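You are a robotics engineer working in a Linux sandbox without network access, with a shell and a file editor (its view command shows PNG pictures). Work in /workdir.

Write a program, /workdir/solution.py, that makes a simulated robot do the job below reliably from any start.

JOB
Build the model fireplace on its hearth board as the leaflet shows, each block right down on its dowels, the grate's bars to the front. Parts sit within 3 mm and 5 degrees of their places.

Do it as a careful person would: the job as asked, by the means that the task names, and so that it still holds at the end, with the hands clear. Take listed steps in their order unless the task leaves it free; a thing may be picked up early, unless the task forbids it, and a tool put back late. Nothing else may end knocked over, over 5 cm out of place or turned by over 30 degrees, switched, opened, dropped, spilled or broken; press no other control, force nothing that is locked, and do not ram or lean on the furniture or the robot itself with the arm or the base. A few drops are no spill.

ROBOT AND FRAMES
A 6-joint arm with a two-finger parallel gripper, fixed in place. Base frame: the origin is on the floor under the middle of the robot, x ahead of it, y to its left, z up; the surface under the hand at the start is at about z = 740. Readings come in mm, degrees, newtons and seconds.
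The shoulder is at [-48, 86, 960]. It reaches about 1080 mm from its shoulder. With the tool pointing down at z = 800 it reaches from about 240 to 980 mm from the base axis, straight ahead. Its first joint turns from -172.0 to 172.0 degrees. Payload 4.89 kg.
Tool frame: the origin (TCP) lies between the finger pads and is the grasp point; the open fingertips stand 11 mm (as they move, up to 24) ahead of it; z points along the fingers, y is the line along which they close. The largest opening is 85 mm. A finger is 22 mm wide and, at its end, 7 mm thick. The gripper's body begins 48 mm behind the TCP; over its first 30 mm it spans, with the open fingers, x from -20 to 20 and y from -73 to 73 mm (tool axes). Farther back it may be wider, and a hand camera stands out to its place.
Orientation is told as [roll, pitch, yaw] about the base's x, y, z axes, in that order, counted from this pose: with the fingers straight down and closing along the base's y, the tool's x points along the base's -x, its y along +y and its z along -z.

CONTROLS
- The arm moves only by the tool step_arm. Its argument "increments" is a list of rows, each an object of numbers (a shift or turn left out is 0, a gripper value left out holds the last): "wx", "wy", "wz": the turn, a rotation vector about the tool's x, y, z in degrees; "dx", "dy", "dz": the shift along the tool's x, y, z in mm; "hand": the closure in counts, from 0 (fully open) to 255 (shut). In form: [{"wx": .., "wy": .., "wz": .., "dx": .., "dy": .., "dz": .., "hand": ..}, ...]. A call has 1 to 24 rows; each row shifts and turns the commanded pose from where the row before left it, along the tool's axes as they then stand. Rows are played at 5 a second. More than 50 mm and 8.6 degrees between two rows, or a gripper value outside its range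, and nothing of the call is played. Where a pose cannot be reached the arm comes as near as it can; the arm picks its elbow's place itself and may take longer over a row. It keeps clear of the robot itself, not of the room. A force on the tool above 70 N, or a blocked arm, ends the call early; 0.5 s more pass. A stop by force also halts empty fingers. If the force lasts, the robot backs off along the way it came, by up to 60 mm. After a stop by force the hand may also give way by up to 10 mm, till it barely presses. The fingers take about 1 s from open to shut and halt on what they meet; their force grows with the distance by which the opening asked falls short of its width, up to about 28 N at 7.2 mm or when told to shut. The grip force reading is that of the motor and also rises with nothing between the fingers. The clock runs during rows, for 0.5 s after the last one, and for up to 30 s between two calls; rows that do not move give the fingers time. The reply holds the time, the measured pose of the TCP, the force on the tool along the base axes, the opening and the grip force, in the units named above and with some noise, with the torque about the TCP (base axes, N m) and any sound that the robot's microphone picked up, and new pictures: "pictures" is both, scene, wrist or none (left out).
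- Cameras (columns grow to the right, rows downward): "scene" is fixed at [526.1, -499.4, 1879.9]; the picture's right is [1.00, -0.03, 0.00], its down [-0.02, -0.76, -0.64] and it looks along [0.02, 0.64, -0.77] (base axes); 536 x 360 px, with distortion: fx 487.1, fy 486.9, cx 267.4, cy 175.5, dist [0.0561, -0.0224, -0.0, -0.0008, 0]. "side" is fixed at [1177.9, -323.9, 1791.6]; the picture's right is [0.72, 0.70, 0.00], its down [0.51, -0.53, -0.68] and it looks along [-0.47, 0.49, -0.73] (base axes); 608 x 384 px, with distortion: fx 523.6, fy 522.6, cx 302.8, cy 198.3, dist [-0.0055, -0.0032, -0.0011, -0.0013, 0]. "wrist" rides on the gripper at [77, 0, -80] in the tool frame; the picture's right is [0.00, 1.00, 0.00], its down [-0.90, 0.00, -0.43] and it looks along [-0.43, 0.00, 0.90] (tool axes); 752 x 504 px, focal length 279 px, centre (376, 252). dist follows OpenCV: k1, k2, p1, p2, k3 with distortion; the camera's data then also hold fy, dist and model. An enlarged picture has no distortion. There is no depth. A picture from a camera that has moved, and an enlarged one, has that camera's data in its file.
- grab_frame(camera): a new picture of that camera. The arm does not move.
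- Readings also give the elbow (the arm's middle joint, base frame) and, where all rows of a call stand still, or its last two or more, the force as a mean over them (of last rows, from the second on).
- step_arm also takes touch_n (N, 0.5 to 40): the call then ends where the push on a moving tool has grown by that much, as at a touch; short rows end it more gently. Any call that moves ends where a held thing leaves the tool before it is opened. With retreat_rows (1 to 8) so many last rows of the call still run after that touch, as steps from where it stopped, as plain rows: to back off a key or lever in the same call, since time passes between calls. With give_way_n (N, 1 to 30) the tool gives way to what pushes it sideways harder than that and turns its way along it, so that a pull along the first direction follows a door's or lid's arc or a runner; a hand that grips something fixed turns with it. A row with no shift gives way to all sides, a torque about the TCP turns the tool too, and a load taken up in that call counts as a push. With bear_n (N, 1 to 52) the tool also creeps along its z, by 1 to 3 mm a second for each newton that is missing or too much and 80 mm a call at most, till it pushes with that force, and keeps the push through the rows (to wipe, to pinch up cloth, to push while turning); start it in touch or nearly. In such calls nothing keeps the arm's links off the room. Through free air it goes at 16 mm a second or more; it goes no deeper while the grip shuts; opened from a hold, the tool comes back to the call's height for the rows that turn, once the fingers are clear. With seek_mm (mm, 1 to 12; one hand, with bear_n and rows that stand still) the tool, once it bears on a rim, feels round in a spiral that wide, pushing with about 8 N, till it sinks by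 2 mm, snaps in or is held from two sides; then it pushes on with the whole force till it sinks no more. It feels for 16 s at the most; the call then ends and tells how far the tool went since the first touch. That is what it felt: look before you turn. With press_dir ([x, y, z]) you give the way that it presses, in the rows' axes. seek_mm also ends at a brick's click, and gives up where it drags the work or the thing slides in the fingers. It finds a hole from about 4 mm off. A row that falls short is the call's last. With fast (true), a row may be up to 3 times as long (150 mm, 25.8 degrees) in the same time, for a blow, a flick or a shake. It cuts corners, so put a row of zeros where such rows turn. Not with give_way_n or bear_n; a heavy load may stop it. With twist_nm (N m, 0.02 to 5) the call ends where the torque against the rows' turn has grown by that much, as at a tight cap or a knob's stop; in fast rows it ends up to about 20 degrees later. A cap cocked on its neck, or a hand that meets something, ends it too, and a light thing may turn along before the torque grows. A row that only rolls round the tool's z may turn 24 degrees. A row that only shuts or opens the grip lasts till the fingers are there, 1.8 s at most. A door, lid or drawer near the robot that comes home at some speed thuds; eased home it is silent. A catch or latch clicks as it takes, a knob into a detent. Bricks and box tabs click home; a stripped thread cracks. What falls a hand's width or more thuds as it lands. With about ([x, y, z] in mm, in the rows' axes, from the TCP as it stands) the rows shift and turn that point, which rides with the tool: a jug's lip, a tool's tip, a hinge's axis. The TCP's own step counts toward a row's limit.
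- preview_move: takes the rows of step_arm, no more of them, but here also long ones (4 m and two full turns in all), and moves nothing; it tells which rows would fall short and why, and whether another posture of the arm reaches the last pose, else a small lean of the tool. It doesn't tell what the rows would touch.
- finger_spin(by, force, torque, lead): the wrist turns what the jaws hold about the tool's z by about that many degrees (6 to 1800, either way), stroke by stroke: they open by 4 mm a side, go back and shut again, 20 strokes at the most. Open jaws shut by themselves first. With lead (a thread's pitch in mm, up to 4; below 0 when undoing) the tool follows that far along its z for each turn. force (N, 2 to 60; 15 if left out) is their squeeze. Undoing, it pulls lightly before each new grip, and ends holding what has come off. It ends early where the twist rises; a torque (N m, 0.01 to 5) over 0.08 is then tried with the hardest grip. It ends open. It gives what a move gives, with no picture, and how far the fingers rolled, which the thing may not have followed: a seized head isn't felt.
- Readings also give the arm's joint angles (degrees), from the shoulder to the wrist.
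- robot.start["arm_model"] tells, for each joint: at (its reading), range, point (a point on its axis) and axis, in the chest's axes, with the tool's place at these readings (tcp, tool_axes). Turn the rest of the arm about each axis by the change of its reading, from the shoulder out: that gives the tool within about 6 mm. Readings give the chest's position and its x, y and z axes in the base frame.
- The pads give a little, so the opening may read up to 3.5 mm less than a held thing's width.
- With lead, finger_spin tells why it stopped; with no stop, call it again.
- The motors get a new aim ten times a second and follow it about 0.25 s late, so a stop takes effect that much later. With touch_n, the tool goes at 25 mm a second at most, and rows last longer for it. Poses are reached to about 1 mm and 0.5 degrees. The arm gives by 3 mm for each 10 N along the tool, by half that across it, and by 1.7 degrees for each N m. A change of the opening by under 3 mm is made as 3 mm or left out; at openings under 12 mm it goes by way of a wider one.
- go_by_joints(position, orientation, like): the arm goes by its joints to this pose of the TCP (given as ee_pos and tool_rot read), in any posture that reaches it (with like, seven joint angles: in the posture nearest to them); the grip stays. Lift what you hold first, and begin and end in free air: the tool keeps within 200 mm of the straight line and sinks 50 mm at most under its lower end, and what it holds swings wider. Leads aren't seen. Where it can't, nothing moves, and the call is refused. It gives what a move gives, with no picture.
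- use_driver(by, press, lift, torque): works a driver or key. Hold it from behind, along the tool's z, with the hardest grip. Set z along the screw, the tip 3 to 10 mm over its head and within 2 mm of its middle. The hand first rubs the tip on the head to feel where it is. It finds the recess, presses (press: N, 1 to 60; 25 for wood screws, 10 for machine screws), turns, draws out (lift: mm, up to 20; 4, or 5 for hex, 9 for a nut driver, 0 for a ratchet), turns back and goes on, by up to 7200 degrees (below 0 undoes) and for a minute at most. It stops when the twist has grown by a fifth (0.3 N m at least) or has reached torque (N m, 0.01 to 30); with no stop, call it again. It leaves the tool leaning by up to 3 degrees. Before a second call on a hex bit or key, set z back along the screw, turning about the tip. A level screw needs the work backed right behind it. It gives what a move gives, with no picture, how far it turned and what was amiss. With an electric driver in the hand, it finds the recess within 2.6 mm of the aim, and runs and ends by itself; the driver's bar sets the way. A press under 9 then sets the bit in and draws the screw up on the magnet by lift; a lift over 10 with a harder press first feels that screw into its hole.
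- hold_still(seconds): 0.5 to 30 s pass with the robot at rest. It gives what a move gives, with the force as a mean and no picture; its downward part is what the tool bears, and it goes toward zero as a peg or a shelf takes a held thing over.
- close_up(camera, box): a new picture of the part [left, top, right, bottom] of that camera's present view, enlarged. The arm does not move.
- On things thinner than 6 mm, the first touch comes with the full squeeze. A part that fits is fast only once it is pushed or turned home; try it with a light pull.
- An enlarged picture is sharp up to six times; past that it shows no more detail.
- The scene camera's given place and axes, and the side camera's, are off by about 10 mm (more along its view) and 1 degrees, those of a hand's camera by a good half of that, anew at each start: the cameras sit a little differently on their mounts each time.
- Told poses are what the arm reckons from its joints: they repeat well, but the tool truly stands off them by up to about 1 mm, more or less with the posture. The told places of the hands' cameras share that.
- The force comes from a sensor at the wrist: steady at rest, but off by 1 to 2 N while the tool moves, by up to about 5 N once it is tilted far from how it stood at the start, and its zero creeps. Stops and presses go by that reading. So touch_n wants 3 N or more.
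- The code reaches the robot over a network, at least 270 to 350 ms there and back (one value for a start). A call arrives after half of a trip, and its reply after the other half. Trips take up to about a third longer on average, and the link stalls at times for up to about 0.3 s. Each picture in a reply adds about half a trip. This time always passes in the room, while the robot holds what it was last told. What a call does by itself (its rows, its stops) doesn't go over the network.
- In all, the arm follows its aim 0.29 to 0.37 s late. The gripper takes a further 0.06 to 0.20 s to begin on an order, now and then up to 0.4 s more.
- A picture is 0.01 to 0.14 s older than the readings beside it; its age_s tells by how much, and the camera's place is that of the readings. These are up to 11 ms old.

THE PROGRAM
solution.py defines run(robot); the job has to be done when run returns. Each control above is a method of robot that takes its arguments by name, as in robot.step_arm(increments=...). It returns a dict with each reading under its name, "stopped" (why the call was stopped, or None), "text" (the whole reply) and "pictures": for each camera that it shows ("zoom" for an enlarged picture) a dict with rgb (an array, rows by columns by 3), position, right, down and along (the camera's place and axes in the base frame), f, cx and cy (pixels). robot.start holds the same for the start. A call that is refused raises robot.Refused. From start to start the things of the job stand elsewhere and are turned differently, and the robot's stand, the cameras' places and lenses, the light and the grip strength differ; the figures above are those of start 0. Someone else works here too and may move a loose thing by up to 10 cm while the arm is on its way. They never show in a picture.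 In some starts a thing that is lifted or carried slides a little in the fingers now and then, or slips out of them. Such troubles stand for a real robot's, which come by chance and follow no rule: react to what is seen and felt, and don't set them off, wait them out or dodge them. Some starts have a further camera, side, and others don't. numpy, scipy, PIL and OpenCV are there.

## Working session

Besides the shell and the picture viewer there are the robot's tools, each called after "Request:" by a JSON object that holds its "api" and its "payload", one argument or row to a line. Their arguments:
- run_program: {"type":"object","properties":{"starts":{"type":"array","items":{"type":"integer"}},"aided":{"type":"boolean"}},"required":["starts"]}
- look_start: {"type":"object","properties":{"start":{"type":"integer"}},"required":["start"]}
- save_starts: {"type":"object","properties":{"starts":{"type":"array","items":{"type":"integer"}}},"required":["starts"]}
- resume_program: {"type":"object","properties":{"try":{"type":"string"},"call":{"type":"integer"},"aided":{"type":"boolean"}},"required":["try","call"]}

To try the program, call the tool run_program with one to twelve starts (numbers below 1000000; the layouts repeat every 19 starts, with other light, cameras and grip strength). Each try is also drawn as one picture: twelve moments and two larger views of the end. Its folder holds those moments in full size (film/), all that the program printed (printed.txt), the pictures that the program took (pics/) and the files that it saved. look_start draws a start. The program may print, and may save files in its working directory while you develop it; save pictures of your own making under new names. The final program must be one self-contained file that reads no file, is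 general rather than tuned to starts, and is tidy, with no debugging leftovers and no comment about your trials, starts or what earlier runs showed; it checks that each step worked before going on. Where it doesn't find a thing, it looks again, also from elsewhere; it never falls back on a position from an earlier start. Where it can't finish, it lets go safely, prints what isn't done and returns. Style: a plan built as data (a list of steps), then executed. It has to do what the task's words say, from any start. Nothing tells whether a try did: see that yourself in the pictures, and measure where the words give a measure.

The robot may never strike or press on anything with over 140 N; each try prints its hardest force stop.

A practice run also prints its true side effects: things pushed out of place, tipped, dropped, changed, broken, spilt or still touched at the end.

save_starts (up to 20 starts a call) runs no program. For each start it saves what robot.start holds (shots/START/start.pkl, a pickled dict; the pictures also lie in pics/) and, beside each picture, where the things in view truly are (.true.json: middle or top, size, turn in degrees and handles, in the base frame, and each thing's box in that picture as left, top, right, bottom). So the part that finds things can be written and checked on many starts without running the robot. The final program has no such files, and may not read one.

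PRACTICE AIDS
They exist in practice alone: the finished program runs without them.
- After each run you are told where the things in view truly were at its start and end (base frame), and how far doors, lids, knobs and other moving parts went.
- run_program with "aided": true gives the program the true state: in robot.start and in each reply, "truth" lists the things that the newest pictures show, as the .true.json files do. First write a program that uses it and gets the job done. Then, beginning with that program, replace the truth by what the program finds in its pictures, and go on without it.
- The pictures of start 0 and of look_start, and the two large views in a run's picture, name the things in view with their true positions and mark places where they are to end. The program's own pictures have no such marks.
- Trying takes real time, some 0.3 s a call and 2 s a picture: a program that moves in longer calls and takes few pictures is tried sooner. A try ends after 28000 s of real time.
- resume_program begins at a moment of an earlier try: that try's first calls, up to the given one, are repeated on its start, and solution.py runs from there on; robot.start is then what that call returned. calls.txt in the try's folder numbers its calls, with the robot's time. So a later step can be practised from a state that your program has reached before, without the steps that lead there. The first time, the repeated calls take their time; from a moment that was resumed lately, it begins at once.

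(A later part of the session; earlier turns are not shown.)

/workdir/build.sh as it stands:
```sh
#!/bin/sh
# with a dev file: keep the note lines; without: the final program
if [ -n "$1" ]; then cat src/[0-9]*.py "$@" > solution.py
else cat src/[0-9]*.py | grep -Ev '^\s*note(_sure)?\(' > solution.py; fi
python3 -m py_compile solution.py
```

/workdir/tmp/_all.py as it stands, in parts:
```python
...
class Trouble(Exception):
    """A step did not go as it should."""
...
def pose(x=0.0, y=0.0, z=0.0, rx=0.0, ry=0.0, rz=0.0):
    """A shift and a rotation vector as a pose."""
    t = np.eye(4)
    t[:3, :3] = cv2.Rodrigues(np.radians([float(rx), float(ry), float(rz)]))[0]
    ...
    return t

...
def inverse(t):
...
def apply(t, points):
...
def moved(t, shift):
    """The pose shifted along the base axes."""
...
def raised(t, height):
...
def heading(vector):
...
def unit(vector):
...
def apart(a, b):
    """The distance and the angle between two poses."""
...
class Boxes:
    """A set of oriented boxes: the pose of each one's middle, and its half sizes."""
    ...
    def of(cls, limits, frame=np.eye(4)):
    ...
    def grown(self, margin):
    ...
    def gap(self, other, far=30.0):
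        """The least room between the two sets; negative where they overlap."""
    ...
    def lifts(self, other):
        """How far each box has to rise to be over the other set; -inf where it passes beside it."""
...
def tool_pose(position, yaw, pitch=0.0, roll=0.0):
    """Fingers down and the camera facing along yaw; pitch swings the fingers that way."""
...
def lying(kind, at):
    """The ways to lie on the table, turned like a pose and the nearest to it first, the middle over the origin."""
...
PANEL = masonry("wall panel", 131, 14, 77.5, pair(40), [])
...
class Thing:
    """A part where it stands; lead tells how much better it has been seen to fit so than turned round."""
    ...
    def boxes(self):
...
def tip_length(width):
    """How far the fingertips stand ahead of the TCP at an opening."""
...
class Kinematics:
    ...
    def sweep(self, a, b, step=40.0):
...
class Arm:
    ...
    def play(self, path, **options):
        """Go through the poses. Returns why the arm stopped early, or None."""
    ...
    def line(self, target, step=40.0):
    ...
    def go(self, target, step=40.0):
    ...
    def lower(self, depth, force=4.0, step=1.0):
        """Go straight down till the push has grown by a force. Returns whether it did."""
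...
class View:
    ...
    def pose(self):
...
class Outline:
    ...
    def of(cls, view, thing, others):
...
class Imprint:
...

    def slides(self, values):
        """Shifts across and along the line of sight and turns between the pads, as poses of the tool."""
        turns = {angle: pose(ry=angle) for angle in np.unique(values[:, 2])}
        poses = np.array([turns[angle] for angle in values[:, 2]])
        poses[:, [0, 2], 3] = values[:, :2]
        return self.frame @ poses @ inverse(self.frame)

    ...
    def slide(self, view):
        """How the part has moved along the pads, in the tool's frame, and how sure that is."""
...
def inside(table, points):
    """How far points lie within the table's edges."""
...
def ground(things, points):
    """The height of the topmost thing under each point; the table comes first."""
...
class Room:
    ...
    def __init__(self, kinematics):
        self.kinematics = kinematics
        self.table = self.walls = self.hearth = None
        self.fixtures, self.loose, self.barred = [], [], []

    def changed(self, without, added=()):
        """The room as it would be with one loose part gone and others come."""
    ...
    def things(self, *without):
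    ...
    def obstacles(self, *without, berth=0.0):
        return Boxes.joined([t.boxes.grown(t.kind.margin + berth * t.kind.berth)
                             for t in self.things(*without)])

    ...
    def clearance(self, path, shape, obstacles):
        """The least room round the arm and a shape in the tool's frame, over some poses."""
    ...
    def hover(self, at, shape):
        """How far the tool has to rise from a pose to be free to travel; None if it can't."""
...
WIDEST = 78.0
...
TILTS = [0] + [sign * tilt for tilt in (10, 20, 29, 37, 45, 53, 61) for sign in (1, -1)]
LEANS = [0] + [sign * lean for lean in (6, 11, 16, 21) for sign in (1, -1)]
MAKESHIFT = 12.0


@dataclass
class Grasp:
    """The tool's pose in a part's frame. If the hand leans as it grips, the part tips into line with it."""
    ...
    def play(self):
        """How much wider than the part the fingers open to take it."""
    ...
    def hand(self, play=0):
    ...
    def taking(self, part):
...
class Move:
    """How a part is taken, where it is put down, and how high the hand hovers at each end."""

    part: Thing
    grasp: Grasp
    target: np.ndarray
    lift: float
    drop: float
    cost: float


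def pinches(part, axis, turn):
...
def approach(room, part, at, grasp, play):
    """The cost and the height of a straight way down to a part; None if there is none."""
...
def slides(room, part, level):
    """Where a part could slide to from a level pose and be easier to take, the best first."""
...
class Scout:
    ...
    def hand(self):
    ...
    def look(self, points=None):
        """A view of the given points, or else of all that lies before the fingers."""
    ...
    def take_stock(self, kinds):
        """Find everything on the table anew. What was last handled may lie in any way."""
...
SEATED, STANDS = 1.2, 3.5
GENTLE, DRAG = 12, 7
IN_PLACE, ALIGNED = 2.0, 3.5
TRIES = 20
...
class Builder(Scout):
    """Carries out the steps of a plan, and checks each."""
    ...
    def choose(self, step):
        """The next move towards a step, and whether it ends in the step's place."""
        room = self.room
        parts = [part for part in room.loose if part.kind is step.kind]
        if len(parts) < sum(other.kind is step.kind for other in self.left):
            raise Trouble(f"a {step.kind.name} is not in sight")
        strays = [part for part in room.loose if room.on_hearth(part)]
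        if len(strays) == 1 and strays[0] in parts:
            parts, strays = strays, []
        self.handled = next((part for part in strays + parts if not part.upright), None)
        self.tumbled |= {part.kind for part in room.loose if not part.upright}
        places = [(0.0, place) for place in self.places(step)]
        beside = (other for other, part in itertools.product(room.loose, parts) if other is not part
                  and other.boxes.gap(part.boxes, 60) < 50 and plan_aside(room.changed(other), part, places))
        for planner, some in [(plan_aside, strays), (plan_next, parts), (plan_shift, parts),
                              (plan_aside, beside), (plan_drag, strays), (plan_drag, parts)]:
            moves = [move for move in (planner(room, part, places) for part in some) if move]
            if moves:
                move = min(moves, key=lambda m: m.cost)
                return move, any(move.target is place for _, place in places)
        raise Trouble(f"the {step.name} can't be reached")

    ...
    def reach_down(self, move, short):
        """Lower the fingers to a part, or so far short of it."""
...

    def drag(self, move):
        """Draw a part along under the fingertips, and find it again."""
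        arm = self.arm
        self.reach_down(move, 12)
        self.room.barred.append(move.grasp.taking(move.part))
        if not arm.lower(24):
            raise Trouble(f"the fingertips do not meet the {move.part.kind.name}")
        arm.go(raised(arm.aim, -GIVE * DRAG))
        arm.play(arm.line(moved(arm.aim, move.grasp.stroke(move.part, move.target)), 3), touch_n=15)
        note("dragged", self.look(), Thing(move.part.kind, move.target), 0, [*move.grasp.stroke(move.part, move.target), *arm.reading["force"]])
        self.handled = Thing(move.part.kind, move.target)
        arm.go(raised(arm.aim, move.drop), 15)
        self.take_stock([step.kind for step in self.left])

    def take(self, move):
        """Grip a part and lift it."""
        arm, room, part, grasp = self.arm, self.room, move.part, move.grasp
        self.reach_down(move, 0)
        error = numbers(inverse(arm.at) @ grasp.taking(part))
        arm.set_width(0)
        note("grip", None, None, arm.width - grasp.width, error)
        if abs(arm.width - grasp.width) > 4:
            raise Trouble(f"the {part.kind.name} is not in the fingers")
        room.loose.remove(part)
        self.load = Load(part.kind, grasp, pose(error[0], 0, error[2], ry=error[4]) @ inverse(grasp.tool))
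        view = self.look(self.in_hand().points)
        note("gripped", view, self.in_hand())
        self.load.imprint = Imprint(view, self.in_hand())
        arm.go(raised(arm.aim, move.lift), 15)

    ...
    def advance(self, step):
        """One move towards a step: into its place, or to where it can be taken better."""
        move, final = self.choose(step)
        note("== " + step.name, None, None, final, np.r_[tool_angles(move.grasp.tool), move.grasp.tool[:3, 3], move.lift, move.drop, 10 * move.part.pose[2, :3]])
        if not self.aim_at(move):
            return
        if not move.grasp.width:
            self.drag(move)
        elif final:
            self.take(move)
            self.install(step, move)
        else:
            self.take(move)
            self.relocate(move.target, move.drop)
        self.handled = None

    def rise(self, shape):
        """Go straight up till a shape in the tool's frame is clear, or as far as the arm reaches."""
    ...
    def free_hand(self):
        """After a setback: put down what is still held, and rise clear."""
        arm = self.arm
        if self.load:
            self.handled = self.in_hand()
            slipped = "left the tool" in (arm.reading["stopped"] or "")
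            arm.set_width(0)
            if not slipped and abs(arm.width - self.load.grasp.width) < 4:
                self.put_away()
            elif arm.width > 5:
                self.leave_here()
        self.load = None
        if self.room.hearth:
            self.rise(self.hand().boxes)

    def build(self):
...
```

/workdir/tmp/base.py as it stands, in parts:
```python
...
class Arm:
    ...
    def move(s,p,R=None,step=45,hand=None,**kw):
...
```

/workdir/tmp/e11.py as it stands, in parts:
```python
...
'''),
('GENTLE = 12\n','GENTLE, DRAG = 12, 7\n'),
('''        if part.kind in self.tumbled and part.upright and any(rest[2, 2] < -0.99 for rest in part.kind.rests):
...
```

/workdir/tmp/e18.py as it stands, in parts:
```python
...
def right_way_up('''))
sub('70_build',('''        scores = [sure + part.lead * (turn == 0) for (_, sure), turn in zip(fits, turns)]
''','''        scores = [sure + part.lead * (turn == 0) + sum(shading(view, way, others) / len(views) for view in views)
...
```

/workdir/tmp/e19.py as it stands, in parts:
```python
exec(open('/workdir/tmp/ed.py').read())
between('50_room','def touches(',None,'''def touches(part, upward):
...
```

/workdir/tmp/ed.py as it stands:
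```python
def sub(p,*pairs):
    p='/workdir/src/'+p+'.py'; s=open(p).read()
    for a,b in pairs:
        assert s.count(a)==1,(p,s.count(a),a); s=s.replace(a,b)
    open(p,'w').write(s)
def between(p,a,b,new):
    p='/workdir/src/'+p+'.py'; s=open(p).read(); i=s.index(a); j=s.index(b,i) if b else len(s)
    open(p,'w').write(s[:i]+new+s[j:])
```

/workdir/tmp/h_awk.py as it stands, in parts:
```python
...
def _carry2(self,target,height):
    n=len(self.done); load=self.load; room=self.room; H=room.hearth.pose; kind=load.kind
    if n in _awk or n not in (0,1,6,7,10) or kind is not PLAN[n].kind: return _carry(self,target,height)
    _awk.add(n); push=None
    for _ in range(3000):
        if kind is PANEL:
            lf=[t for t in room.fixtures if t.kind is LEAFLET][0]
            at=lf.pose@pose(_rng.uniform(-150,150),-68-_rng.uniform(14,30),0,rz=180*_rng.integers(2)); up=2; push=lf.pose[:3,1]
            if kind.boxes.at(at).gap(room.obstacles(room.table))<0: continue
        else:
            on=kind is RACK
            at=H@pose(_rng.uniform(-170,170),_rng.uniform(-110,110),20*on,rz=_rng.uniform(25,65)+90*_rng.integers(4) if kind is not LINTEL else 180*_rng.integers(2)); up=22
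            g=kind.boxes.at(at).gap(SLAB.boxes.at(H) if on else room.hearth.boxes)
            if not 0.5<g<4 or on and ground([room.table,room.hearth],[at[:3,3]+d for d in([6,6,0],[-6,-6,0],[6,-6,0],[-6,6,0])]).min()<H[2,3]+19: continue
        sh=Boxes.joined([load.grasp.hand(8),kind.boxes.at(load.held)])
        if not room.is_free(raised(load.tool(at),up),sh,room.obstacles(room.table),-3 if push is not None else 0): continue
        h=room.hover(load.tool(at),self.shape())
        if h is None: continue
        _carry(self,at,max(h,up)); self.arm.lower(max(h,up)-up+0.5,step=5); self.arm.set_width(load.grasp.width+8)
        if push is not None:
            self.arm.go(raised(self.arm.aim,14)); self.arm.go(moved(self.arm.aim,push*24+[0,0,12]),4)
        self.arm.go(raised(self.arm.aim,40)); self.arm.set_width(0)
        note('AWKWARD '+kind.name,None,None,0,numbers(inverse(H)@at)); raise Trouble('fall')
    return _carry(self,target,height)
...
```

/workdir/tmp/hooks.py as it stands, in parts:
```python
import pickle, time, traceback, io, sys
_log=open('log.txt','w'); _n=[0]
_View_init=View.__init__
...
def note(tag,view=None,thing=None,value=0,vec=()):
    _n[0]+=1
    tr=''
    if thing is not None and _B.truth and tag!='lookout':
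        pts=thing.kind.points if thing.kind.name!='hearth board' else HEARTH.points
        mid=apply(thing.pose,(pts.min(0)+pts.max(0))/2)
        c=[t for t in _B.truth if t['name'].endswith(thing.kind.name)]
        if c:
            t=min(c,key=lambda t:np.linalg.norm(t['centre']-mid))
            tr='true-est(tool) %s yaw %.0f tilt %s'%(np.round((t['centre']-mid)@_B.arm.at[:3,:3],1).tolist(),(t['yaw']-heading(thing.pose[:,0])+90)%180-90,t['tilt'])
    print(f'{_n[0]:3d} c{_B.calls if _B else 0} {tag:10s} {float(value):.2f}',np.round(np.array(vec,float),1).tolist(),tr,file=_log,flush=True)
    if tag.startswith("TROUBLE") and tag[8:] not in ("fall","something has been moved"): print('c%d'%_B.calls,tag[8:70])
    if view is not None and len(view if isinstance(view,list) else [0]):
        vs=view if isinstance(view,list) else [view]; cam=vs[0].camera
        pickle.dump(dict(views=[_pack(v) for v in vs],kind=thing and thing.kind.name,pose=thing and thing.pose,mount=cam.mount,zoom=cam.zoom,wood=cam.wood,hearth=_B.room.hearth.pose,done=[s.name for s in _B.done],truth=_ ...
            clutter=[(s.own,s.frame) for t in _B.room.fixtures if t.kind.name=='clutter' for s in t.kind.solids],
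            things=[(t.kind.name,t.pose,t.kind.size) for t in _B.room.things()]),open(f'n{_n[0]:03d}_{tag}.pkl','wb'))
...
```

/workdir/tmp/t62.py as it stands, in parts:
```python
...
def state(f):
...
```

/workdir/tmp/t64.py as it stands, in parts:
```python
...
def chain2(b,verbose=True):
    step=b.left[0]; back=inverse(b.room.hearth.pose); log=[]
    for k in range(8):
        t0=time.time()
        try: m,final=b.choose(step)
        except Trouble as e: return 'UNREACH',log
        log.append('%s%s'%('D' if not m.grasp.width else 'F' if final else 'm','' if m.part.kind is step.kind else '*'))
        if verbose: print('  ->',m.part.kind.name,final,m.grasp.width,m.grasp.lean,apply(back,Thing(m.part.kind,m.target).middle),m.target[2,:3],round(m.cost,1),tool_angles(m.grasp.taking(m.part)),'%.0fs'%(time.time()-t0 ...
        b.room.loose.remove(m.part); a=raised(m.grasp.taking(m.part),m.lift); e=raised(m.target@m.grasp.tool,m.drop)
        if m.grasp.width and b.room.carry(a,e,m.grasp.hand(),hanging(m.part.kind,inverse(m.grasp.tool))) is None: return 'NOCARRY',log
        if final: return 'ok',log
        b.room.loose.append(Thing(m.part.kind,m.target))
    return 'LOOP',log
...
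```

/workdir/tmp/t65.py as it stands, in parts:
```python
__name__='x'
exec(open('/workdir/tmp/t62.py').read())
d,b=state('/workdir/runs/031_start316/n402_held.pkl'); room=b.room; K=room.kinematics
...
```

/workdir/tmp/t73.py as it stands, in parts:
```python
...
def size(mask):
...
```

View /workdir/tmp/o.png

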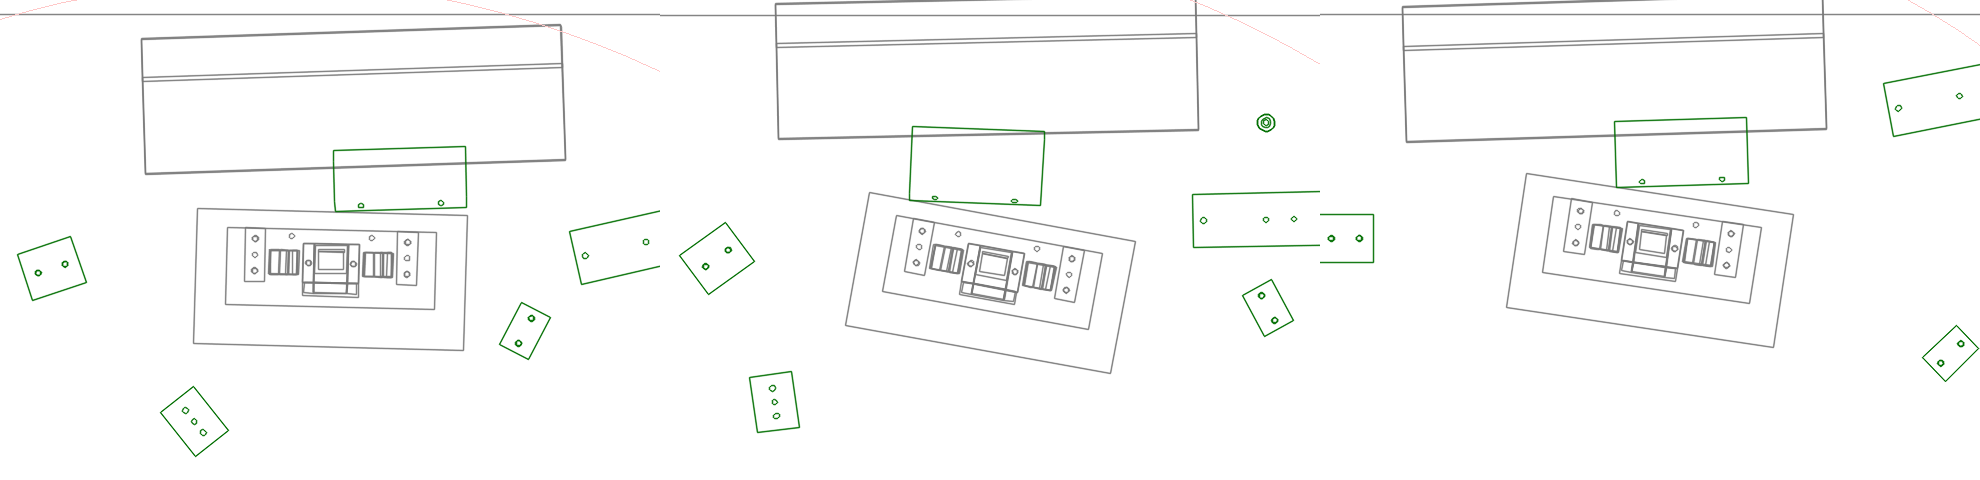

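```bash
cd /workdir; grep -l "bear_n" tmp/*.py | tr '\n' ' '; grep -h "bear_n" tmp/h_*.py | cut -c1-220 | head -4; cat > tmp/e20.py <<'EOF'
exec(open('/workdir/tmp/ed.py').read())
between('50_room','def slides(',None,'''def slides(room, part, start, turns):
    """Where a part could slide to from a pose, at some angles to its length, and be easier to take; the best first."""
    body, obstacles = Boxes.of(part.kind.body).grown(-2).at(start), room.obstacles(part, room.table)
    ring = np.array([apply(pose(rz=turn), [radius, 0, 0]) for radius in (12, 24, 36) for turn in range(0, 360, 30)])
    tightest = min(body.gap(obstacles), 0)

    def is_free(shift):
        return body.at(pose(*shift)).gap(obstacles) > tightest - 1

    def cost(shift):
        middle = part.middle + shift
        blocked = body.at([pose(*point) for point in shift + ring]).lifts(obstacles) > 0
        remote = max(np.linalg.norm(middle - room.kinematics.origin) - 850, 70 - inside(room.table, middle), 0)
        fall = np.ptp(ground([room.table, room.hearth], [part.middle, middle + 6 * unit(shift)]))
        return blocked.mean() + (remote + fall) / 100 + np.linalg.norm(shift) / 20 / max(40, *part.kind.size)

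    found = [np.zeros(3)] if apart(start, part.pose)[1] > 8 and tightest == 0 else []
    ways = [pose(rz=heading(start[:, 0]) + turn)[:3, 0] for turn in turns]
    ends = [min([np.zeros(3), *itertools.takewhile(is_free, np.outer(np.arange(10, 320, 10), way))], key=cost)
            for way in ways]
    found += [shift for shift in sorted(ends, key=cost)[:6] if cost(shift) < cost(np.zeros(3)) - 0.03]
    tries = sum(np.linalg.norm(at[:3, 3] - part.middle) < max(part.kind.size) / 2 + 40 for at in room.barred)
    return [moved(start, shift) for shift in np.roll(found, -tries, axis=0)]


def touches(part, points):
    """The ways to set the shut fingertips at one of some points."""
    for tilt, point, back, yaw in itertools.product(TILTS[:9], points, (0, 6, 11), range(0, 360, 30)):
        tip = tool_pose(point, heading(part.pose[:, 0]) + yaw, tilt)
        at = raised(tip, 11 * abs(np.sin(np.radians(tilt)))) @ pose(x=back, z=-tip_length(0))
        yield Grasp(inverse(part.pose) @ at, 0, 0.0)


def plan_stroke(room, part, ways, targets, press):
    """The first of some ways to touch a part from which the hand is free to take it to one of the targets."""
    rest = room.changed(part)
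    for grasp in ways if targets else []:
        at = grasp.taking(part)
        start = approach(rest, part, at, grasp, 0)
        for target in targets if start else []:
            stroke = grasp.stroke(part, target)
            paths = [room.kinematics.sweep(moved(at, stroke * [0, 0, sunk]), moved(at, stroke * [1, 1, sunk]), 10)
                     for sunk in (0, 1)]
            if all(path and rest.clearance(path, grasp.hand(), rest.obstacles()) > 1.2 for path in paths):
                drop = rest.hover(paths[1][-1], grasp.hand())
                if drop is not None:
                    return Move(part, grasp, target, start[1], max(drop, 30), 0.0, press)
    return None


def plan_push(room, part, places):
    """The move that pushes a long part by its end, as it lies or leans, out from between other things."""
    length = part.kind.size[0]
    if length < WIDEST or abs(part.pose[2, 0]) > 0.3:
        return None
    for target in slides(room, part, part.pose, [end + aside for end in (0, 180) for aside in (0, 3, -3, 7, -7)]):
        behind = part.middle - unit((target - part.pose)[:3, 3]) * (length / 2 + 18)
        points = [np.r_[behind[:2], max(behind[2] - under, part.points[:, 2].min() + 3)] for under in (12, 4)]
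        ways = (way for way in touches(part, points) if way.hand().at(way.taking(part)).gap(part.boxes) > 2)
        if move := plan_stroke(room, part, ways, [target], 0):
            return move
    return None


def plan_drag(room, part, places):
    """The move that draws a part, under the fingertips, away from what it lies or leans against."""
    kind, middle = part.kind, part.kind.body.mean(0)
    upward = max(np.vstack([np.diag(kind.size), -np.diag(kind.size)]) / 2,
                 key=lambda half: part.pose[2, :3] @ half / np.linalg.norm(half) ** 1.4)
    level = next((way for way in lying(kind, part.pose) if way[2, :3] @ unit(upward) > 0.9), None)
    if level is None:
        return None
    level = moved(level, [*apply(part.pose, middle - upward)[:2], part.points[:, 2].min()])
    face = [(0, size / 2 - 12, 12 - size / 2) if size > 60 and not up else (up,) for size, up in zip(kind.size, upward)]
    points = apply(part.pose, middle + list(itertools.product(*face)))
    ways = touches(part, points[np.abs(points[:, 2] - points[0, 2]) < 30])
    return plan_stroke(room, part, ways, slides(room, part, level, range(0, 360, 10)), DRAG)
''')
sub('50_room',('MAKESHIFT = 12.0\n','MAKESHIFT = 12.0\nDRAG = 8\n'),
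('''    drop: float
    cost: float
''','''    drop: float
    cost: float
    press: float = 0.0
'''),('where it is put down, and how high the hand hovers at each end."""','where it goes, how high the hand hovers at each end, and how hard it bears on it."""'))
between('70_build','    def drag(self','    def take(self','''    def slide(self, move):
        """Push a part along with the fingertips, or draw it along under them, and find it again."""
        arm, options = self.arm, dict(touch_n=15)
        self.reach_down(move, 12 if move.press else 0)
        self.room.barred.append(move.grasp.taking(move.part))
        if move.press:
            options = dict(bear_n=move.press, press_dir=(-arm.aim[2, :3]).tolist())
            if not arm.lower(24):
                raise Trouble(f"the fingertips do not meet the {move.part.kind.name}")
        arm.play(arm.line(moved(arm.aim, move.grasp.stroke(move.part, move.target) * [1, 1, 0]), 3), **options)
        note("dragged", self.look(), Thing(move.part.kind, move.target), move.press, [*move.grasp.stroke(move.part, move.target), *arm.reading["force"]])
        self.handled, arm.aim = Thing(move.part.kind, move.target), arm.at
        self.rise(self.hand().boxes)
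        self.take_stock([step.kind for step in self.left])

''')
sub('70_build',('GENTLE, DRAG = 12, 7','GENTLE = 12'),('self.drag(move)','self.slide(move)'),
('''(plan_shift, parts),
                              (plan_aside, beside), (plan_drag, strays), (plan_drag, parts)]:''','''(plan_shift, parts), (plan_aside, beside),
                              (plan_push, parts), (plan_drag, strays), (plan_drag, parts)]:'''))
sub('70_build',('''        self.rise(self.hand().boxes)
        self.take_stock''','''        arm.go(raised(arm.aim, move.drop), 15)
        self.take_stock'''))
EOF
python3 tmp/e20.py; sed -i "s/'D' if not m.grasp.width/'D' if m.press else 'P' if not m.grasp.width/; s/if verbose:/if verbose and not m.grasp.width:/" tmp/t64.py;  (timeout 550 python3 tmp/t64.py runs/036_start346/n148_survey.pkl runs/036_start347/n135_survey.pkl runs/036_start347/n142_survey.pkl runs/029_start204/n159_survey.pkl > tmp/a.txt 2>&1 &) ; timeout 550 python3 tmp/t64.py runs/036_start351/n139_survey.pkl runs/036_start348/n219_survey.pkl runs/029_start207/n151_survey.pkl runs/029_start202/n024_survey.pkl 2>&1 | cut -c1-160; while pgrep -f t64.py >/dev/null; do sleep 3; done; cut -c1-160 tmp/a.txt
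```

```text
runs/036_start351/n139_survey.pkl
  -> wall panel False 0 0.0 [315.04 -78.51   7.09] [ 0. -1.  0.] 0.0 [77.07 20.    0.  ] 14s
('ok', ['D', 'm', 'm', 'F'])
runs/036_start348/n219_survey.pkl
  -> wall panel False 0 0.0 [296.17  44.63   7.44] [0. 1. 0.] 0.0 [47.5 -0.   0. ] 13s
('ok', ['D', 'm', 'm', 'm', 'F'])
runs/029_start207/n151_survey.pkl
  -> wall panel False 0 0.0 [-54.82  98.13  39.26] [0.   0.34 0.94] 0.0 [14.91 37.    0.  ] 24s
  -> wall panel False 0 0.0 [-330.54   47.49   39.08] [0. 0. 1.] 0.0 [44.91 10.    0.  ] 25s
('ok', ['P', 'D', 'F'])
runs/029_start202/n024_survey.pkl
  -> fire grate False 0 0.0 [  8.46 117.44  10.  ] [0. 1. 0.] 0.0 [69.35 -0.    0.  ] 4s
('ok', ['D', 'm', 'F'])
runs/036_start346/n148_survey.pkl
('UNREACH', [])
runs/036_start347/n135_survey.pkl
('UNREACH', [])
runs/036_start347/n142_survey.pkl
('UNREACH', [])
runs/029_start204/n159_survey.pkl
  -> fire grate False 0 0.0 [-113.14  -64.9    26.5 ] [0. 0. 1.] 0.0 [-37.03  -0.     0.  ] 2s
('ok', ['D', 'F'])
```

```bash
cd /workdir; cat > tmp/t76.py <<'EOF'
__name__='x'
exec(open('/workdir/tmp/t62.py').read())
for f in sys.argv[1:]:
    d,b=state('runs/036_start%s_survey.pkl'%f); room=b.room; part=[t for t in room.loose if t.kind is PANEL][0]; kind,rest=PANEL,room.changed(part); back=inverse(room.hearth.pose)
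    T=slides(room, part, part.pose, [end + aside for end in (0, 180) for aside in (0, 3, -3, 7, -7)])
    print(f,apply(back,part.middle).round(),[apply(back,Thing(kind,t).middle).round()[:2].tolist() for t in T])
    body, obstacles = Boxes.of(part.kind.body).grown(-2).at(part.pose), room.obstacles(part, room.table)
    ring = np.array([apply(pose(rz=turn), [radius, 0, 0]) for radius in (12, 24, 36) for turn in range(0, 360, 30)])
    for s in (1,-1):
        way=s*unit(part.pose[:3,0]*[1,1,0]); print('  ',[(round(body.at(pose(*way*k)).gap(obstacles)),round(float((body.at([pose(*p) for p in way*k+ring]).lifts(obstacles)>0).mean()),2)) for k in range(0,320,50)])
EOF
python3 tmp/t76.py 351/n139 346/n148 347/n142
```

```text
351/n139 [ 67. 102.  34.] [[317.0, 116.0], [217.0, 103.0], [147.0, 97.0]]
   [(-2, 0.97), (-2, 0.92), (-1, 0.81), (-1, 0.67), (-1, 0.78), (2, 0.53), (-2, 0.5)]
   [(-2, 0.97), (-2, 1.0), (-3, 1.0), (-5, 1.0), (-5, 1.0), (-5, 0.94), (-2, 0.64)]
346/n148 [-34. 112.  28.] [[75.0, 122.0], [94.0, 131.0], [66.0, 115.0], [73.0, 134.0], [-5.0, 120.0]]
   [(1, 0.94), (4, 0.81), (7, 0.58), (4, 0.69), (-12, 1.0), (-12, 1.0), (-12, 0.92)]
   [(1, 0.94), (-4, 1.0), (-5, 1.0), (-8, 0.94), (-8, 0.72), (-8, 0.61), (30, 0.11)]
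347/n142 [ 15. 112.  32.] [[244.0, 126.0], [302.0, 149.0], [290.0, 163.0], [25.0, 114.0]]
   [(-1, 0.94), (-1, 0.75), (-1, 0.67), (-1, 0.56), (-1, 0.42), (14, 0.17), (17, 0.11)]
   [(-1, 0.94), (-6, 1.0), (-14, 1.0), (-14, 1.0), (-14, 0.92), (0, 0.64), (0, 0.67)]
```

```bash
cd /workdir; cat > tmp/t76.py <<'EOF'
__name__='x'
exec(open('/workdir/tmp/t62.py').read())
for f in sys.argv[1:]:
    d,b=state('runs/036_start%s_survey.pkl'%f); room=b.room; part=[t for t in room.loose if t.kind is PANEL][0]; kind,rest=PANEL,room.changed(part); back=inverse(room.hearth.pose)
    T=slides(room, part, part.pose, [end + aside for end in (0, 180) for aside in (0, 3, -3, 7, -7)])
    for dist in (18,36):
      out=[]
      for under in (12,4,-4,-12):
        behind = part.middle - unit((T[0] - part.pose)[:3, 3]) * (131 / 2 + dist)-[0,0,under]
        W=[w for w in touches(part,[behind]) if w.hand().at(w.taking(part)).gap(part.boxes) > 2]
        A=[w for w in W if approach(rest,part,w.taking(part),w,0)]
        out.append((under,len(W),len(A),[int(bool(plan_stroke(room,part,A,[t],0))) for t in T[:3]]))
      print(f,dist,out)
EOF
python3 tmp/t76.py 351/n139 346/n148 347/n142
```

```text
351/n139 18 [(12, 97, 0, [0, 0, 0]), (4, 134, 0, [0, 0, 0]), (-4, 232, 0, [0, 0, 0]), (-12, 267, 2, [1, 1, 1])]
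351/n139 36 [(12, 244, 0, [0, 0, 0]), (4, 258, 0, [0, 0, 0]), (-4, 295, 0, [0, 0, 0]), (-12, 312, 2, [1, 1, 1])]
346/n148 18 [(12, 119, 0, [0, 0, 0]), (4, 185, 4, [0, 0, 0]), (-4, 239, 8, [0, 0, 0]), (-12, 280, 12, [1, 1, 1])]
346/n148 36 [(12, 258, 15, [0, 0, 0]), (4, 292, 19, [0, 0, 0]), (-4, 309, 24, [0, 0, 0]), (-12, 324, 31, [1, 1, 1])]
347/n142 18 [(12, 96, 0, [0, 0, 0]), (4, 136, 0, [0, 0, 0]), (-4, 193, 0, [0, 0, 0]), (-12, 236, 0, [0, 0, 0])]
347/n142 36 [(12, 212, 0, [0, 0, 0]), (4, 247, 0, [0, 0, 0]), (-4, 284, 0, [0, 0, 0]), (-12, 320, 0, [0, 0, 0])]
```

```bash
cd /workdir; cat > tmp/e21.py <<'EOF'
exec(open('/workdir/tmp/ed.py').read())
between('50_room','def plan_push(','def plan_drag(','''def plan_push(room, part, places):
    """The move that pushes a long part by its end, as it lies or leans, out from between other things."""
    length, *section = part.kind.size
    if length < WIDEST or abs(part.pose[2, 0]) > 0.3:
        return None
    across = part.pose[:3, 1 + np.argmax(section)] * max(section)
    for target in slides(room, part, part.pose, [end + aside for end in (0, 180) for aside in (0, 3, -3, 7, -7)]):
        ahead = unit((target - part.pose)[:3, 3])
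        points = [part.middle - ahead * (length / 2 + 20) + share * across - [0, 0, 3]
                  for share in (0, 0.2, -0.2, 0.4, -0.4)]
        ways = (way for way in touches(part, points) if way.hand().at(way.taking(part)).gap(part.boxes) > 2
                and way.hand().at(moved(way.taking(part), 20 * ahead)).gap(part.boxes) < -4)
        if move := plan_stroke(room, part, ways, [target], 0):
            return move
    return None


''')
sub('50_room',('''        return body.at(pose(*shift)).gap(obstacles) > tightest - 1
''','''        return all(body.at(pose(*shift)).gap(boxes) > gap - 1.5 for boxes, gap in zip(things, gaps))
'''),('''    tightest = min(body.gap(obstacles), 0)
''','''    things = [thing.boxes for thing in room.things(part, room.table)]
    gaps = [min(body.gap(boxes), 0) for boxes in things]
'''),('and tightest == 0 else','and not any(gaps) else'))
EOF
python3 tmp/e21.py; (timeout 550 python3 tmp/t64.py runs/036_start346/n148_survey.pkl runs/036_start347/n135_survey.pkl runs/036_start347/n142_survey.pkl runs/029_start204/n159_survey.pkl > tmp/a.txt 2>&1 &) ; timeout 550 python3 tmp/t64.py runs/036_start351/n139_survey.pkl runs/036_start348/n219_survey.pkl runs/029_start207/n151_survey.pkl runs/029_start202/n024_survey.pkl 2>&1 | cut -c1-160; while pgrep -f t64.py >/dev/null; do sleep 3; done; cut -c1-160 tmp/a.txt
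```

```text
runs/036_start351/n139_survey.pkl
  -> wall panel False 0 0.0 [316.72 116.28  34.18] [-0.   -0.65  0.76] 0.0 [47.07 10.   -0.  ] 2s
  -> wall panel False 0 0.0 [326.56 118.07  34.18] [-0.   -0.65  0.76] 0.0 [47.07 -0.    0.  ] 3s
  -> wall panel False 0 0.0 [344.21 147.38   7.09] [ 0. -1.  0.] 0.0 [-42.93  -0.     0.  ] 3s
('ok', ['P', 'P', 'D', 'm', 'm', 'F'])
runs/036_start348/n219_survey.pkl
('UNREACH', [])
runs/029_start207/n151_survey.pkl
  -> wall panel False 0 0.0 [-332.21   60.02   39.26] [0.   0.34 0.94] 0.0 [44.91 10.    0.  ] 25s
('ok', ['P', 'm', 'F'])
runs/029_start202/n024_survey.pkl
  -> fire grate False 0 0.0 [  8.46 117.44  10.  ] [0. 1. 0.] 0.0 [69.35 -0.    0.  ] 4s
('ok', ['D', 'm', 'F'])
runs/036_start346/n148_survey.pkl
  -> wall panel False 0 0.0 [ 93.73 133.6    7.4 ] [ 0. -1.  0.] 0.0 [ 12.85 -10.     0.  ] 23s
  -> wall panel False 0 0.0 [ 87.01 126.19   7.4 ] [ 0. -1.  0.] 0.0 [162.47  -0.     0.  ] 12s
('UNREACH', ['D', 'D'])
runs/036_start347/n135_survey.pkl
  -> wall panel False 0 0.0 [268.93 161.73  35.67] [ 0.01 -0.6   0.8 ] 0.0 [46.86 10.   -0.  ] 7s
  -> wall panel False 0 0.0 [320.11 106.57   7.01] [ 0. -1.  0.] 0.0 [-43.14  -0.     0.  ] 5s
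('ok', ['P', 'D', 'm', 'm', 'm', 'F'])
runs/036_start347/n142_survey.pkl
  -> wall panel False 0 0.0 [ 53.05 123.64  32.36] [-0.01 -0.72  0.69] 0.0 [46.93 10.   -0.  ] 16s
  -> wall panel False 0 0.0 [ 82.22 130.64  32.36] [-0.01 -0.72  0.69] 0.0 [46.93 10.   -0.  ] 13s
('UNREACH', ['P', 'P'])
runs/029_start204/n159_survey.pkl
  -> fire grate False 0 0.0 [-113.14  -64.9    26.5 ] [0. 0. 1.] 0.0 [-37.03  -0.     0.  ] 4s
('ok', ['D', 'F'])
```

```bash
cd /workdir; cat > tmp/e22.py <<'EOF'
exec(open('/workdir/tmp/ed.py').read())
sub('50_room',('''        self.fixtures, self.loose, self.barred = [], [], []
''','''        self.fixtures, self.loose, self.barred = [], [], []
        self.caution = 1.0
'''),('t.boxes.grown(t.kind.margin + berth','t.boxes.grown(self.caution * t.kind.margin + berth'),
('''    rest = room.changed(part)
    for grasp in ways if''','''    rest = room.changed(part)
    rest.caution = 0.0
    for grasp in ways if'''),
('''        if move := plan_stroke(room, part, ways, [target], 0):''','''        if apart(target, part.pose)[0] > 40 and (move := plan_stroke(room, part, ways, [target], 0)):'''))
EOF
python3 tmp/e22.py; (timeout 550 python3 tmp/t64.py runs/036_start346/n148_survey.pkl runs/036_start347/n142_survey.pkl > tmp/a.txt 2>&1 &) ; timeout 550 python3 tmp/t64.py runs/036_start351/n139_survey.pkl runs/036_start348/n219_survey.pkl 2>&1 | cut -c1-160; while pgrep -f t64.py >/dev/null; do sleep 3; done; cut -c1-160 tmp/a.txt
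sed 's/n not in (0,1,6,7,10)/n not in (1,6)/' tmp/h_awk.py > tmp/h_awk2.py; cat >> tmp/h_awk2.py <<'EOF'
_rec=Builder.record
def _rec2(self,steps):
    _rec(self,steps)
    if len(steps)==7: raise _Capped
Builder.record=_rec2; TRIES=13; _CAP[:]=[850,2700]
EOF
sed -i 's/not in ("fall","something has been moved"): print/not in _said: _said.append(tag[8:]); print/; s/^_log=open/_said=["fall","something has been moved"]; import warnings; warnings.simplefilter("ignore")\n_log=open/' tmp/hooks.py
./build.sh tmp/hooks.py tmp/h_awk2.py
```

```text
runs/036_start351/n139_survey.pkl
  -> wall panel False 0 0.0 [316.72 116.28  34.18] [-0.   -0.65  0.76] 0.0 [47.07 10.   -0.  ] 2s
  -> wall panel False 0 0.0 [338.27 142.1    7.09] [ 0. -1.  0.] 0.0 [-42.93  -0.     0.  ] 2s
('ok', ['P', 'D', 'm', 'm', 'F'])
runs/036_start348/n219_survey.pkl
  -> wall panel False 0 0.0 [166.38 109.5   30.82] [0.   0.77 0.64] 0.0 [47.5 -0.   0. ] 25s
  -> wall panel False 0 0.0 [326.82  58.04   7.44] [0. 1. 0.] 0.0 [47.5 -0.   0. ] 9s
('ok', ['P', 'D', 'm', 'm', 'F'])
runs/036_start346/n148_survey.pkl
  -> wall panel False 0 0.0 [ 84.84 111.35   7.4 ] [ 0. -1.  0.] 0.0 [-47.15  -0.    -0.  ] 29s
  -> wall panel False 0 0.0 [ 94.83 110.97   7.4 ] [ 0. -1.  0.] 0.0 [72.47 -0.    0.  ] 13s
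('UNREACH', ['D', 'D'])
runs/036_start347/n142_survey.pkl
  -> wall panel False 0 0.0 [290.22 162.57  32.36] [-0.01 -0.72  0.69] 0.0 [46.93 10.   -0.  ] 9s
  -> wall panel False 0 0.0 [324.53 106.85   6.79] [ 0. -1.  0.] 0.0 [-43.07  -0.     0.  ] 7s
('ok', ['P', 'D', 'm', 'm', 'm', 'F'])
```

Request:
{"api": "run_program", "payload": {
  "starts": [346,347,348,351,352,355],
  "aided": true
}}

```text
start 346: the program ran to its end; ended at 1502 s after 563 calls; force stops 0; side effects: none; picture: runs/037_start346/film.png
truly, at the start (base frame, mm): hearth board middle [564.0, 302.0, 762.0], turned -55.0 degrees; log rack middle [509.0, 117.0, 751.0], turned -132.0 degrees; brick pier middle [274.0, 417.0, 782.0], turned 27.0 degrees; log rack middle [556.0, 59.0, 751.0], turned 128.0 degrees; brick pier middle [797.0, -10.0, 782.0], turned 143.0 degrees; fire grate middle [320.0, 461.0, 750.0], turned -110.0 degrees; chimney breast middle [393.0, 266.0, 779.0], turned -177.0 degrees; brick wall panel middle [436.0, 620.0, 779.0], turned -21.0 degrees; brick lintel middle [814.0, 142.0, 751.0], turned -44.0 degrees; wide chimney block middle [389.0, 512.0, 771.0], turned 172.0 degrees; slim chimney block middle [744.0, 88.0, 772.0], turned -107.0 degrees; chimney coping middle [328.0, 370.0, 749.0], turned 53.0 degrees; chimney pot middle [873.0, 220.0, 751.0], turned 102.0 degrees; leaflet middle [713.0, 452.0, 885.0], turned -43.0 degrees
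truly, at the end (base frame, mm): hearth board middle [564.0, 302.0, 762.0], turned -55.0 degrees; log rack middle [549.0, 349.0, 788.0], turned -55.0 degrees; brick pier middle [626.0, 252.0, 819.0], turned -55.0 degrees; log rack middle [604.0, 272.0, 788.0], turned -55.0 degrees; brick pier middle [539.0, 377.0, 819.0], turned 125.0 degrees; fire grate middle [580.0, 314.0, 787.0], turned -55.0 degrees; chimney breast middle [571.0, 307.0, 816.0], turned -55.0 degrees; brick wall panel middle [598.0, 325.0, 816.0], turned 125.0 degrees; brick lintel middle [814.0, 142.0, 751.0], turned -44.0 degrees; wide chimney block middle [329.0, 625.0, 771.0], turned 172.0 degrees; slim chimney block middle [744.0, 88.0, 772.0], turned -107.0 degrees; chimney coping middle [328.0, 370.0, 749.0], turned 53.0 degrees; chimney pot middle [873.0, 220.0, 751.0], turned 102.0 degrees; leaflet middle [719.0, 458.0, 885.0], turned -45.0 degrees
truly, parts that move: door lever turns from 0 (shut) to 40 (open) degrees: -0 at the start, -0 to -0 on the way, -0 at the end
c131 stopped in row 1: the held thing left the tool; the commanded 
c195 stopped in row 14: the held thing left the tool; the commanded
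CAPPED, done 7
calls 563 t 1502.3 real 1625

start 347: the program ran to its end; ended at 1540 s after 564 calls; force stops 0; side effects: none; picture: runs/037_start347/film.png
truly, at the start (base frame, mm): hearth board middle [580.0, 247.0, 762.0], turned -54.0 degrees; log rack middle [297.0, 565.0, 751.0], turned 7.0 degrees; brick pier middle [454.0, 167.0, 782.0], turned 144.0 degrees; log rack middle [542.0, 89.0, 751.0], turned -121.0 degrees; brick pier middle [666.0, 60.0, 782.0], turned 3.0 degrees; fire grate middle [357.0, 304.0, 750.0], turned -54.0 degrees; chimney breast middle [860.0, -68.0, 779.0], turned 66.0 degrees; brick wall panel middle [426.0, 577.0, 779.0], turned -30.0 degrees; brick lintel middle [926.0, 137.0, 751.0], turned -34.0 degrees; wide chimney block middle [380.0, 478.0, 771.0], turned 135.0 degrees; slim chimney block middle [727.0, -31.0, 772.0], turned -1.0 degrees; chimney coping middle [274.0, 460.0, 749.0], turned -153.0 degrees; chimney pot middle [787.0, -113.0, 751.0], turned 70.0 degrees; leaflet middle [682.0, 404.0, 885.0], turned -44.0 degrees
truly, at the end (base frame, mm): hearth board middle [578.0, 245.0, 762.0], turned -54.0 degrees; log rack middle [563.0, 293.0, 788.0], turned -54.0 degrees; brick pier middle [552.0, 320.0, 819.0], turned 126.0 degrees; log rack middle [617.0, 217.0, 788.0], turned -54.0 degrees; brick pier middle [641.0, 197.0, 819.0], turned -55.0 degrees; fire grate middle [593.0, 257.0, 787.0], turned -54.0 degrees; chimney breast middle [585.0, 250.0, 816.0], turned -54.0 degrees; brick wall panel middle [612.0, 270.0, 816.0], turned 126.0 degrees; brick lintel middle [926.0, 137.0, 751.0], turned -34.0 degrees; wide chimney block middle [380.0, 478.0, 771.0], turned 135.0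 degrees; slim chimney block middle [727.0, -31.0, 772.0], turned -1.0 degrees; chimney coping middle [274.0, 460.0, 749.0], turned -153.0 degrees; chimney pot middle [787.0, -113.0, 751.0], turned 70.0 degrees; leaflet middle [693.0, 413.0, 885.0], turned -45.0 degrees
truly, parts that move: door lever turns from 0 (shut) to 40 (open) degrees: -0 at the start, -0 to -0 on the way, -0 at the end
CAPPED, done 7
calls 564 t 1539.9 real 1795

start 348: the program ran to its end; ended at 2606 s after 797 calls; force stops 0; side effects: fp breast on the floor; picture: runs/037_start348/film.png
truly, at the start (base frame, mm): hearth board middle [520.0, 302.0, 762.0], turned -43.0 degrees; log rack middle [401.0, 512.0, 751.0], turned 67.0 degrees; brick pier middle [286.0, 326.0, 782.0], turned -105.0 degrees; log rack middle [390.0, 244.0, 751.0], turned 150.0 degrees; brick pier middle [472.0, 144.0, 782.0], turned -39.0 degrees; fire grate middle [347.0, 381.0, 750.0], turned -84.0 degrees; chimney breast middle [661.0, 132.0, 779.0], turned -47.0 degrees; brick wall panel middle [430.0, 640.0, 779.0], turned -73.0 degrees; brick lintel middle [743.0, -102.0, 751.0], turned -86.0 degrees; wide chimney block middle [305.0, 462.0, 771.0], turned 67.0 degrees; slim chimney block middle [836.0, 7.0, 772.0], turned -139.0 degrees; chimney coping middle [178.0, 455.0, 749.0], turned 6.0 degrees; chimney pot middle [533.0, 47.0, 751.0], turned 59.0 degrees
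truly, at the end (base frame, mm): hearth board middle [520.0, 302.0, 762.0], turned -43.0 degrees; log rack middle [496.0, 346.0, 788.0], turned -44.0 degrees; brick pier middle [286.0, 326.0, 782.0], turned -105.0 degrees; log rack middle [565.0, 281.0, 788.0], turned -43.0 degrees; brick pier middle [472.0, 144.0, 782.0], turned -39.0 degrees; fire grate middle [534.0, 317.0, 787.0], turned -43.0 degrees; chimney breast middle [668.0, -99.0, 26.0], turned -116.0 degrees; brick wall panel middle [430.0, 640.0, 779.0], turned -73.0 degrees; brick lintel middle [743.0, -102.0, 751.0], turned -86.0 degrees; wide chimney block middle [305.0, 462.0, 771.0], turned 67.0 degrees; slim chimney block middle [836.0, 7.0, 772.0], turned -139.0 degrees; chimney coping middle [178.0, 455.0, 749.0], turned 6.0 degrees; chimney pot middle [533.0, 47.0, 751.0], turned 59.0 degrees; masking tape middle [976.0, 85.0, 752.0], turned -135.0 degrees; leaflet middle [707.0, 375.0, 885.0], turned -43.0 degrees
c220 stopped in row 11: the held thing left the tool; the commanded
c316 the grate is not to be seen in its place
c604 a chimney breast is not in sight
CAPPED, done 3
calls 798 t 2605.5 real 2704

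start 351: the program ran to its end; ended at 1683 s after 662 calls; force stops 0; side effects: none; picture: runs/037_start351/film.png
truly, at the start (base frame, mm): hearth board middle [547.0, 394.0, 762.0], turned -46.0 degrees; log rack middle [375.0, 522.0, 751.0], turned -45.0 degrees; brick pier middle [480.0, 682.0, 782.0], turned -116.0 degrees; log rack middle [712.0, 150.0, 751.0], turned -164.0 degrees; brick pier middle [858.0, 268.0, 782.0], turned -158.0 degrees; fire grate middle [289.0, 425.0, 750.0], turned 60.0 degrees; chimney breast middle [524.0, 229.0, 779.0], turned -144.0 degrees; brick wall panel middle [510.0, 744.0, 779.0], turned -48.0 degrees; brick lintel middle [810.0, 191.0, 751.0], turned -32.0 degrees; wide chimney block middle [357.0, 598.0, 771.0], turned -26.0 degrees; slim chimney block middle [649.0, 220.0, 772.0], turned -163.0 degrees; chimney coping middle [351.0, 389.0, 749.0], turned -96.0 degrees; chimney pot middle [794.0, 47.0, 751.0], turned -21.0 degrees; leaflet middle [687.0, 503.0, 885.0], turned -43.0 degrees
truly, at the end (base frame, mm): hearth board middle [547.0, 394.0, 762.0], turned -46.0 degrees; log rack middle [526.0, 439.0, 788.0], turned -47.0 degrees; brick pier middle [617.0, 354.0, 819.0], turned -47.0 degrees; log rack middle [591.0, 371.0, 788.0], turned -47.0 degrees; brick pier middle [511.0, 464.0, 819.0], turned 134.0 degrees; fire grate middle [562.0, 407.0, 787.0], turned -46.0 degrees; chimney breast middle [554.0, 399.0, 816.0], turned -46.0 degrees; brick wall panel middle [578.0, 422.0, 816.0], turned -46.0 degrees; brick lintel middle [810.0, 191.0, 751.0], turned -32.0 degrees; wide chimney block middle [264.0, 676.0, 771.0], turned -27.0 degrees; slim chimney block middle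 [649.0, 220.0, 772.0], turned -163.0 degrees; chimney coping middle [351.0, 389.0, 749.0], turned -96.0 degrees; chimney pot middle [794.0, 47.0, 751.0], turned -21.0 degrees; leaflet middle [692.0, 510.0, 885.0], turned -45.0 degrees
c68 the fire grate is no longer where it was
c537 stopped in row 3: the force on the tool changed by as much as 
CAPPED, done 7
calls 662 t 1682.4 real 1853

start 352: the program ran to its end; ended at 1879 s after 720 calls; force stops 0; side effects: none; picture: runs/037_start352/film.png
truly, at the start (base frame, mm): hearth board middle [552.0, 299.0, 762.0], turned -47.0 degrees; log rack middle [169.0, 469.0, 751.0], turned -57.0 degrees; brick pier middle [452.0, 223.0, 782.0], turned 167.0 degrees; log rack middle [866.0, 126.0, 751.0], turned 113.0 degrees; brick pier middle [848.0, -27.0, 782.0], turned 64.0 degrees; fire grate middle [435.0, 438.0, 750.0], turned 35.0 degrees; chimney breast middle [776.0, 191.0, 779.0], turned 56.0 degrees; brick wall panel middle [392.0, 602.0, 779.0], turned -35.0 degrees; brick lintel middle [903.0, 233.0, 751.0], turned -48.0 degrees; wide chimney block middle [380.0, 395.0, 771.0], turned -51.0 degrees; slim chimney block middle [778.0, 84.0, 772.0], turned -158.0 degrees; chimney coping middle [304.0, 565.0, 749.0], turned 160.0 degrees; chimney pot middle [624.0, 21.0, 751.0], turned -162.0 degrees
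truly, at the end (base frame, mm): hearth board middle [552.0, 299.0, 762.0], turned -47.0 degrees; log rack middle [531.0, 343.0, 788.0], turned -47.0 degrees; brick pier middle [517.0, 371.0, 819.0], turned 134.0 degrees; log rack middle [595.0, 276.0, 788.0], turned -46.0 degrees; brick pier middle [625.0, 254.0, 821.0], turned 133.0 degrees; fire grate middle [567.0, 313.0, 787.0], turned -47.0 degrees; chimney breast middle [558.0, 305.0, 816.0], turned -47.0 degrees; brick wall panel middle [583.0, 329.0, 816.0], turned 133.0 degrees; brick lintel middle [903.0, 233.0, 751.0], turned -48.0 degrees; wide chimney block middle [380.0, 395.0, 771.0], turned -51.0 degrees; slim chimney block middle [778.0, 84.0, 772.0], turned -158.0 degrees; chimney coping middle [304.0, 565.0, 749.0], turned 160.0 degrees; chimney pot middle [624.0, 21.0, 751.0], turned -162.0 degrees; leaflet middle [691.0, 478.0, 885.0], turned -45.0 degrees
truly, parts that move: door lever turns from 0 (shut) to 40 (open) degrees: -0 at the start, -0 to -0 on the way, -0 at the end
c41 the fire grate is no longer where it was
c70 stopped in row 4: the held thing left the tool; the commanded 
c204 stopped in row 19: the held thing left the tool; the commanded
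c524 stopped in row 8: the held thing left the tool; the commanded 
c653 the wall panel does not go down into its place
c658 stopped in row 7: the held thing left the tool; the commanded 
CAPPED, done 7
calls 720 t 1879.1 real 2063

start 355: the program ran to its end; ended at 2505 s after 840 calls; force stops 0; side effects: fp wall on the floor; picture: runs/037_start355/film.png
truly, at the start (base frame, mm): hearth board middle [619.0, 415.0, 762.0], turned -55.0 degrees; log rack middle [235.0, 557.0, 751.0], turned -74.0 degrees; brick pier middle [463.0, 321.0, 782.0], turned -25.0 degrees; log rack middle [600.0, 221.0, 751.0], turned -169.0 degrees; brick pier middle [757.0, 63.0, 782.0], turned 159.0 degrees; fire grate middle [419.0, 517.0, 750.0], turned -58.0 degrees; chimney breast middle [810.0, 300.0, 779.0], turned -140.0 degrees; brick wall panel middle [487.0, 656.0, 779.0], turned -42.0 degrees; brick lintel middle [977.0, 250.0, 751.0], turned -148.0 degrees; wide chimney block middle [430.0, 585.0, 771.0], turned 134.0 degrees; slim chimney block middle [921.0, 117.0, 772.0], turned -102.0 degrees; chimney coping middle [314.0, 671.0, 749.0], turned 43.0 degrees; chimney pot middle [739.0, 170.0, 751.0], turned 95.0 degrees
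truly, at the end (base frame, mm): hearth board middle [618.0, 414.0, 762.0], turned -55.0 degrees; log rack middle [658.0, 385.0, 788.0], turned -55.0 degrees; brick pier middle [592.0, 489.0, 819.0], turned -55.0 degrees; log rack middle [604.0, 461.0, 788.0], turned -55.0 degrees; brick pier middle [680.0, 365.0, 819.0], turned 125.0 degrees; fire grate middle [635.0, 425.0, 787.0], turned -54.0 degrees; chimney breast middle [625.0, 419.0, 816.0], turned -55.0 degrees; brick wall panel middle [537.0, -231.0, 7.0], turned -138.0 degrees; brick lintel middle [977.0, 250.0, 751.0], turned -148.0 degrees; wide chimney block middle [430.0, 585.0, 771.0], turned 134.0 degrees; slim chimney block middle [921.0, 117.0, 772.0], turned -102.0 degrees; chimney coping middle [314.0, 671.0, 749.0], turned 43.0 degrees; chimney pot middle [739.0, 170.0, 751.0], turned 95.0 degrees; leaflet middle [710.0, 608.0, 885.0], turned -45.0 degrees
truly, parts that move: door lever turns from 0 (shut) to 40 (open) degrees: -0 at the start, -0 to -0 on the way, -0 at the end
c530 stopped in row 13: the force on the tool changed by as much as
c533 stopped in row 7: the held thing left the tool; the commanded 
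c630 a wall panel is not in sight
c758 the wall panel is no longer where it was
c836 the wall panel is not in the fingers
Not done: wall panel, lintel, wide chimney block, slim chimney block, coping, chimney pot. Last setback: the wall panel is not in the fingers.
calls 840 t 2503.9 real 2690
```

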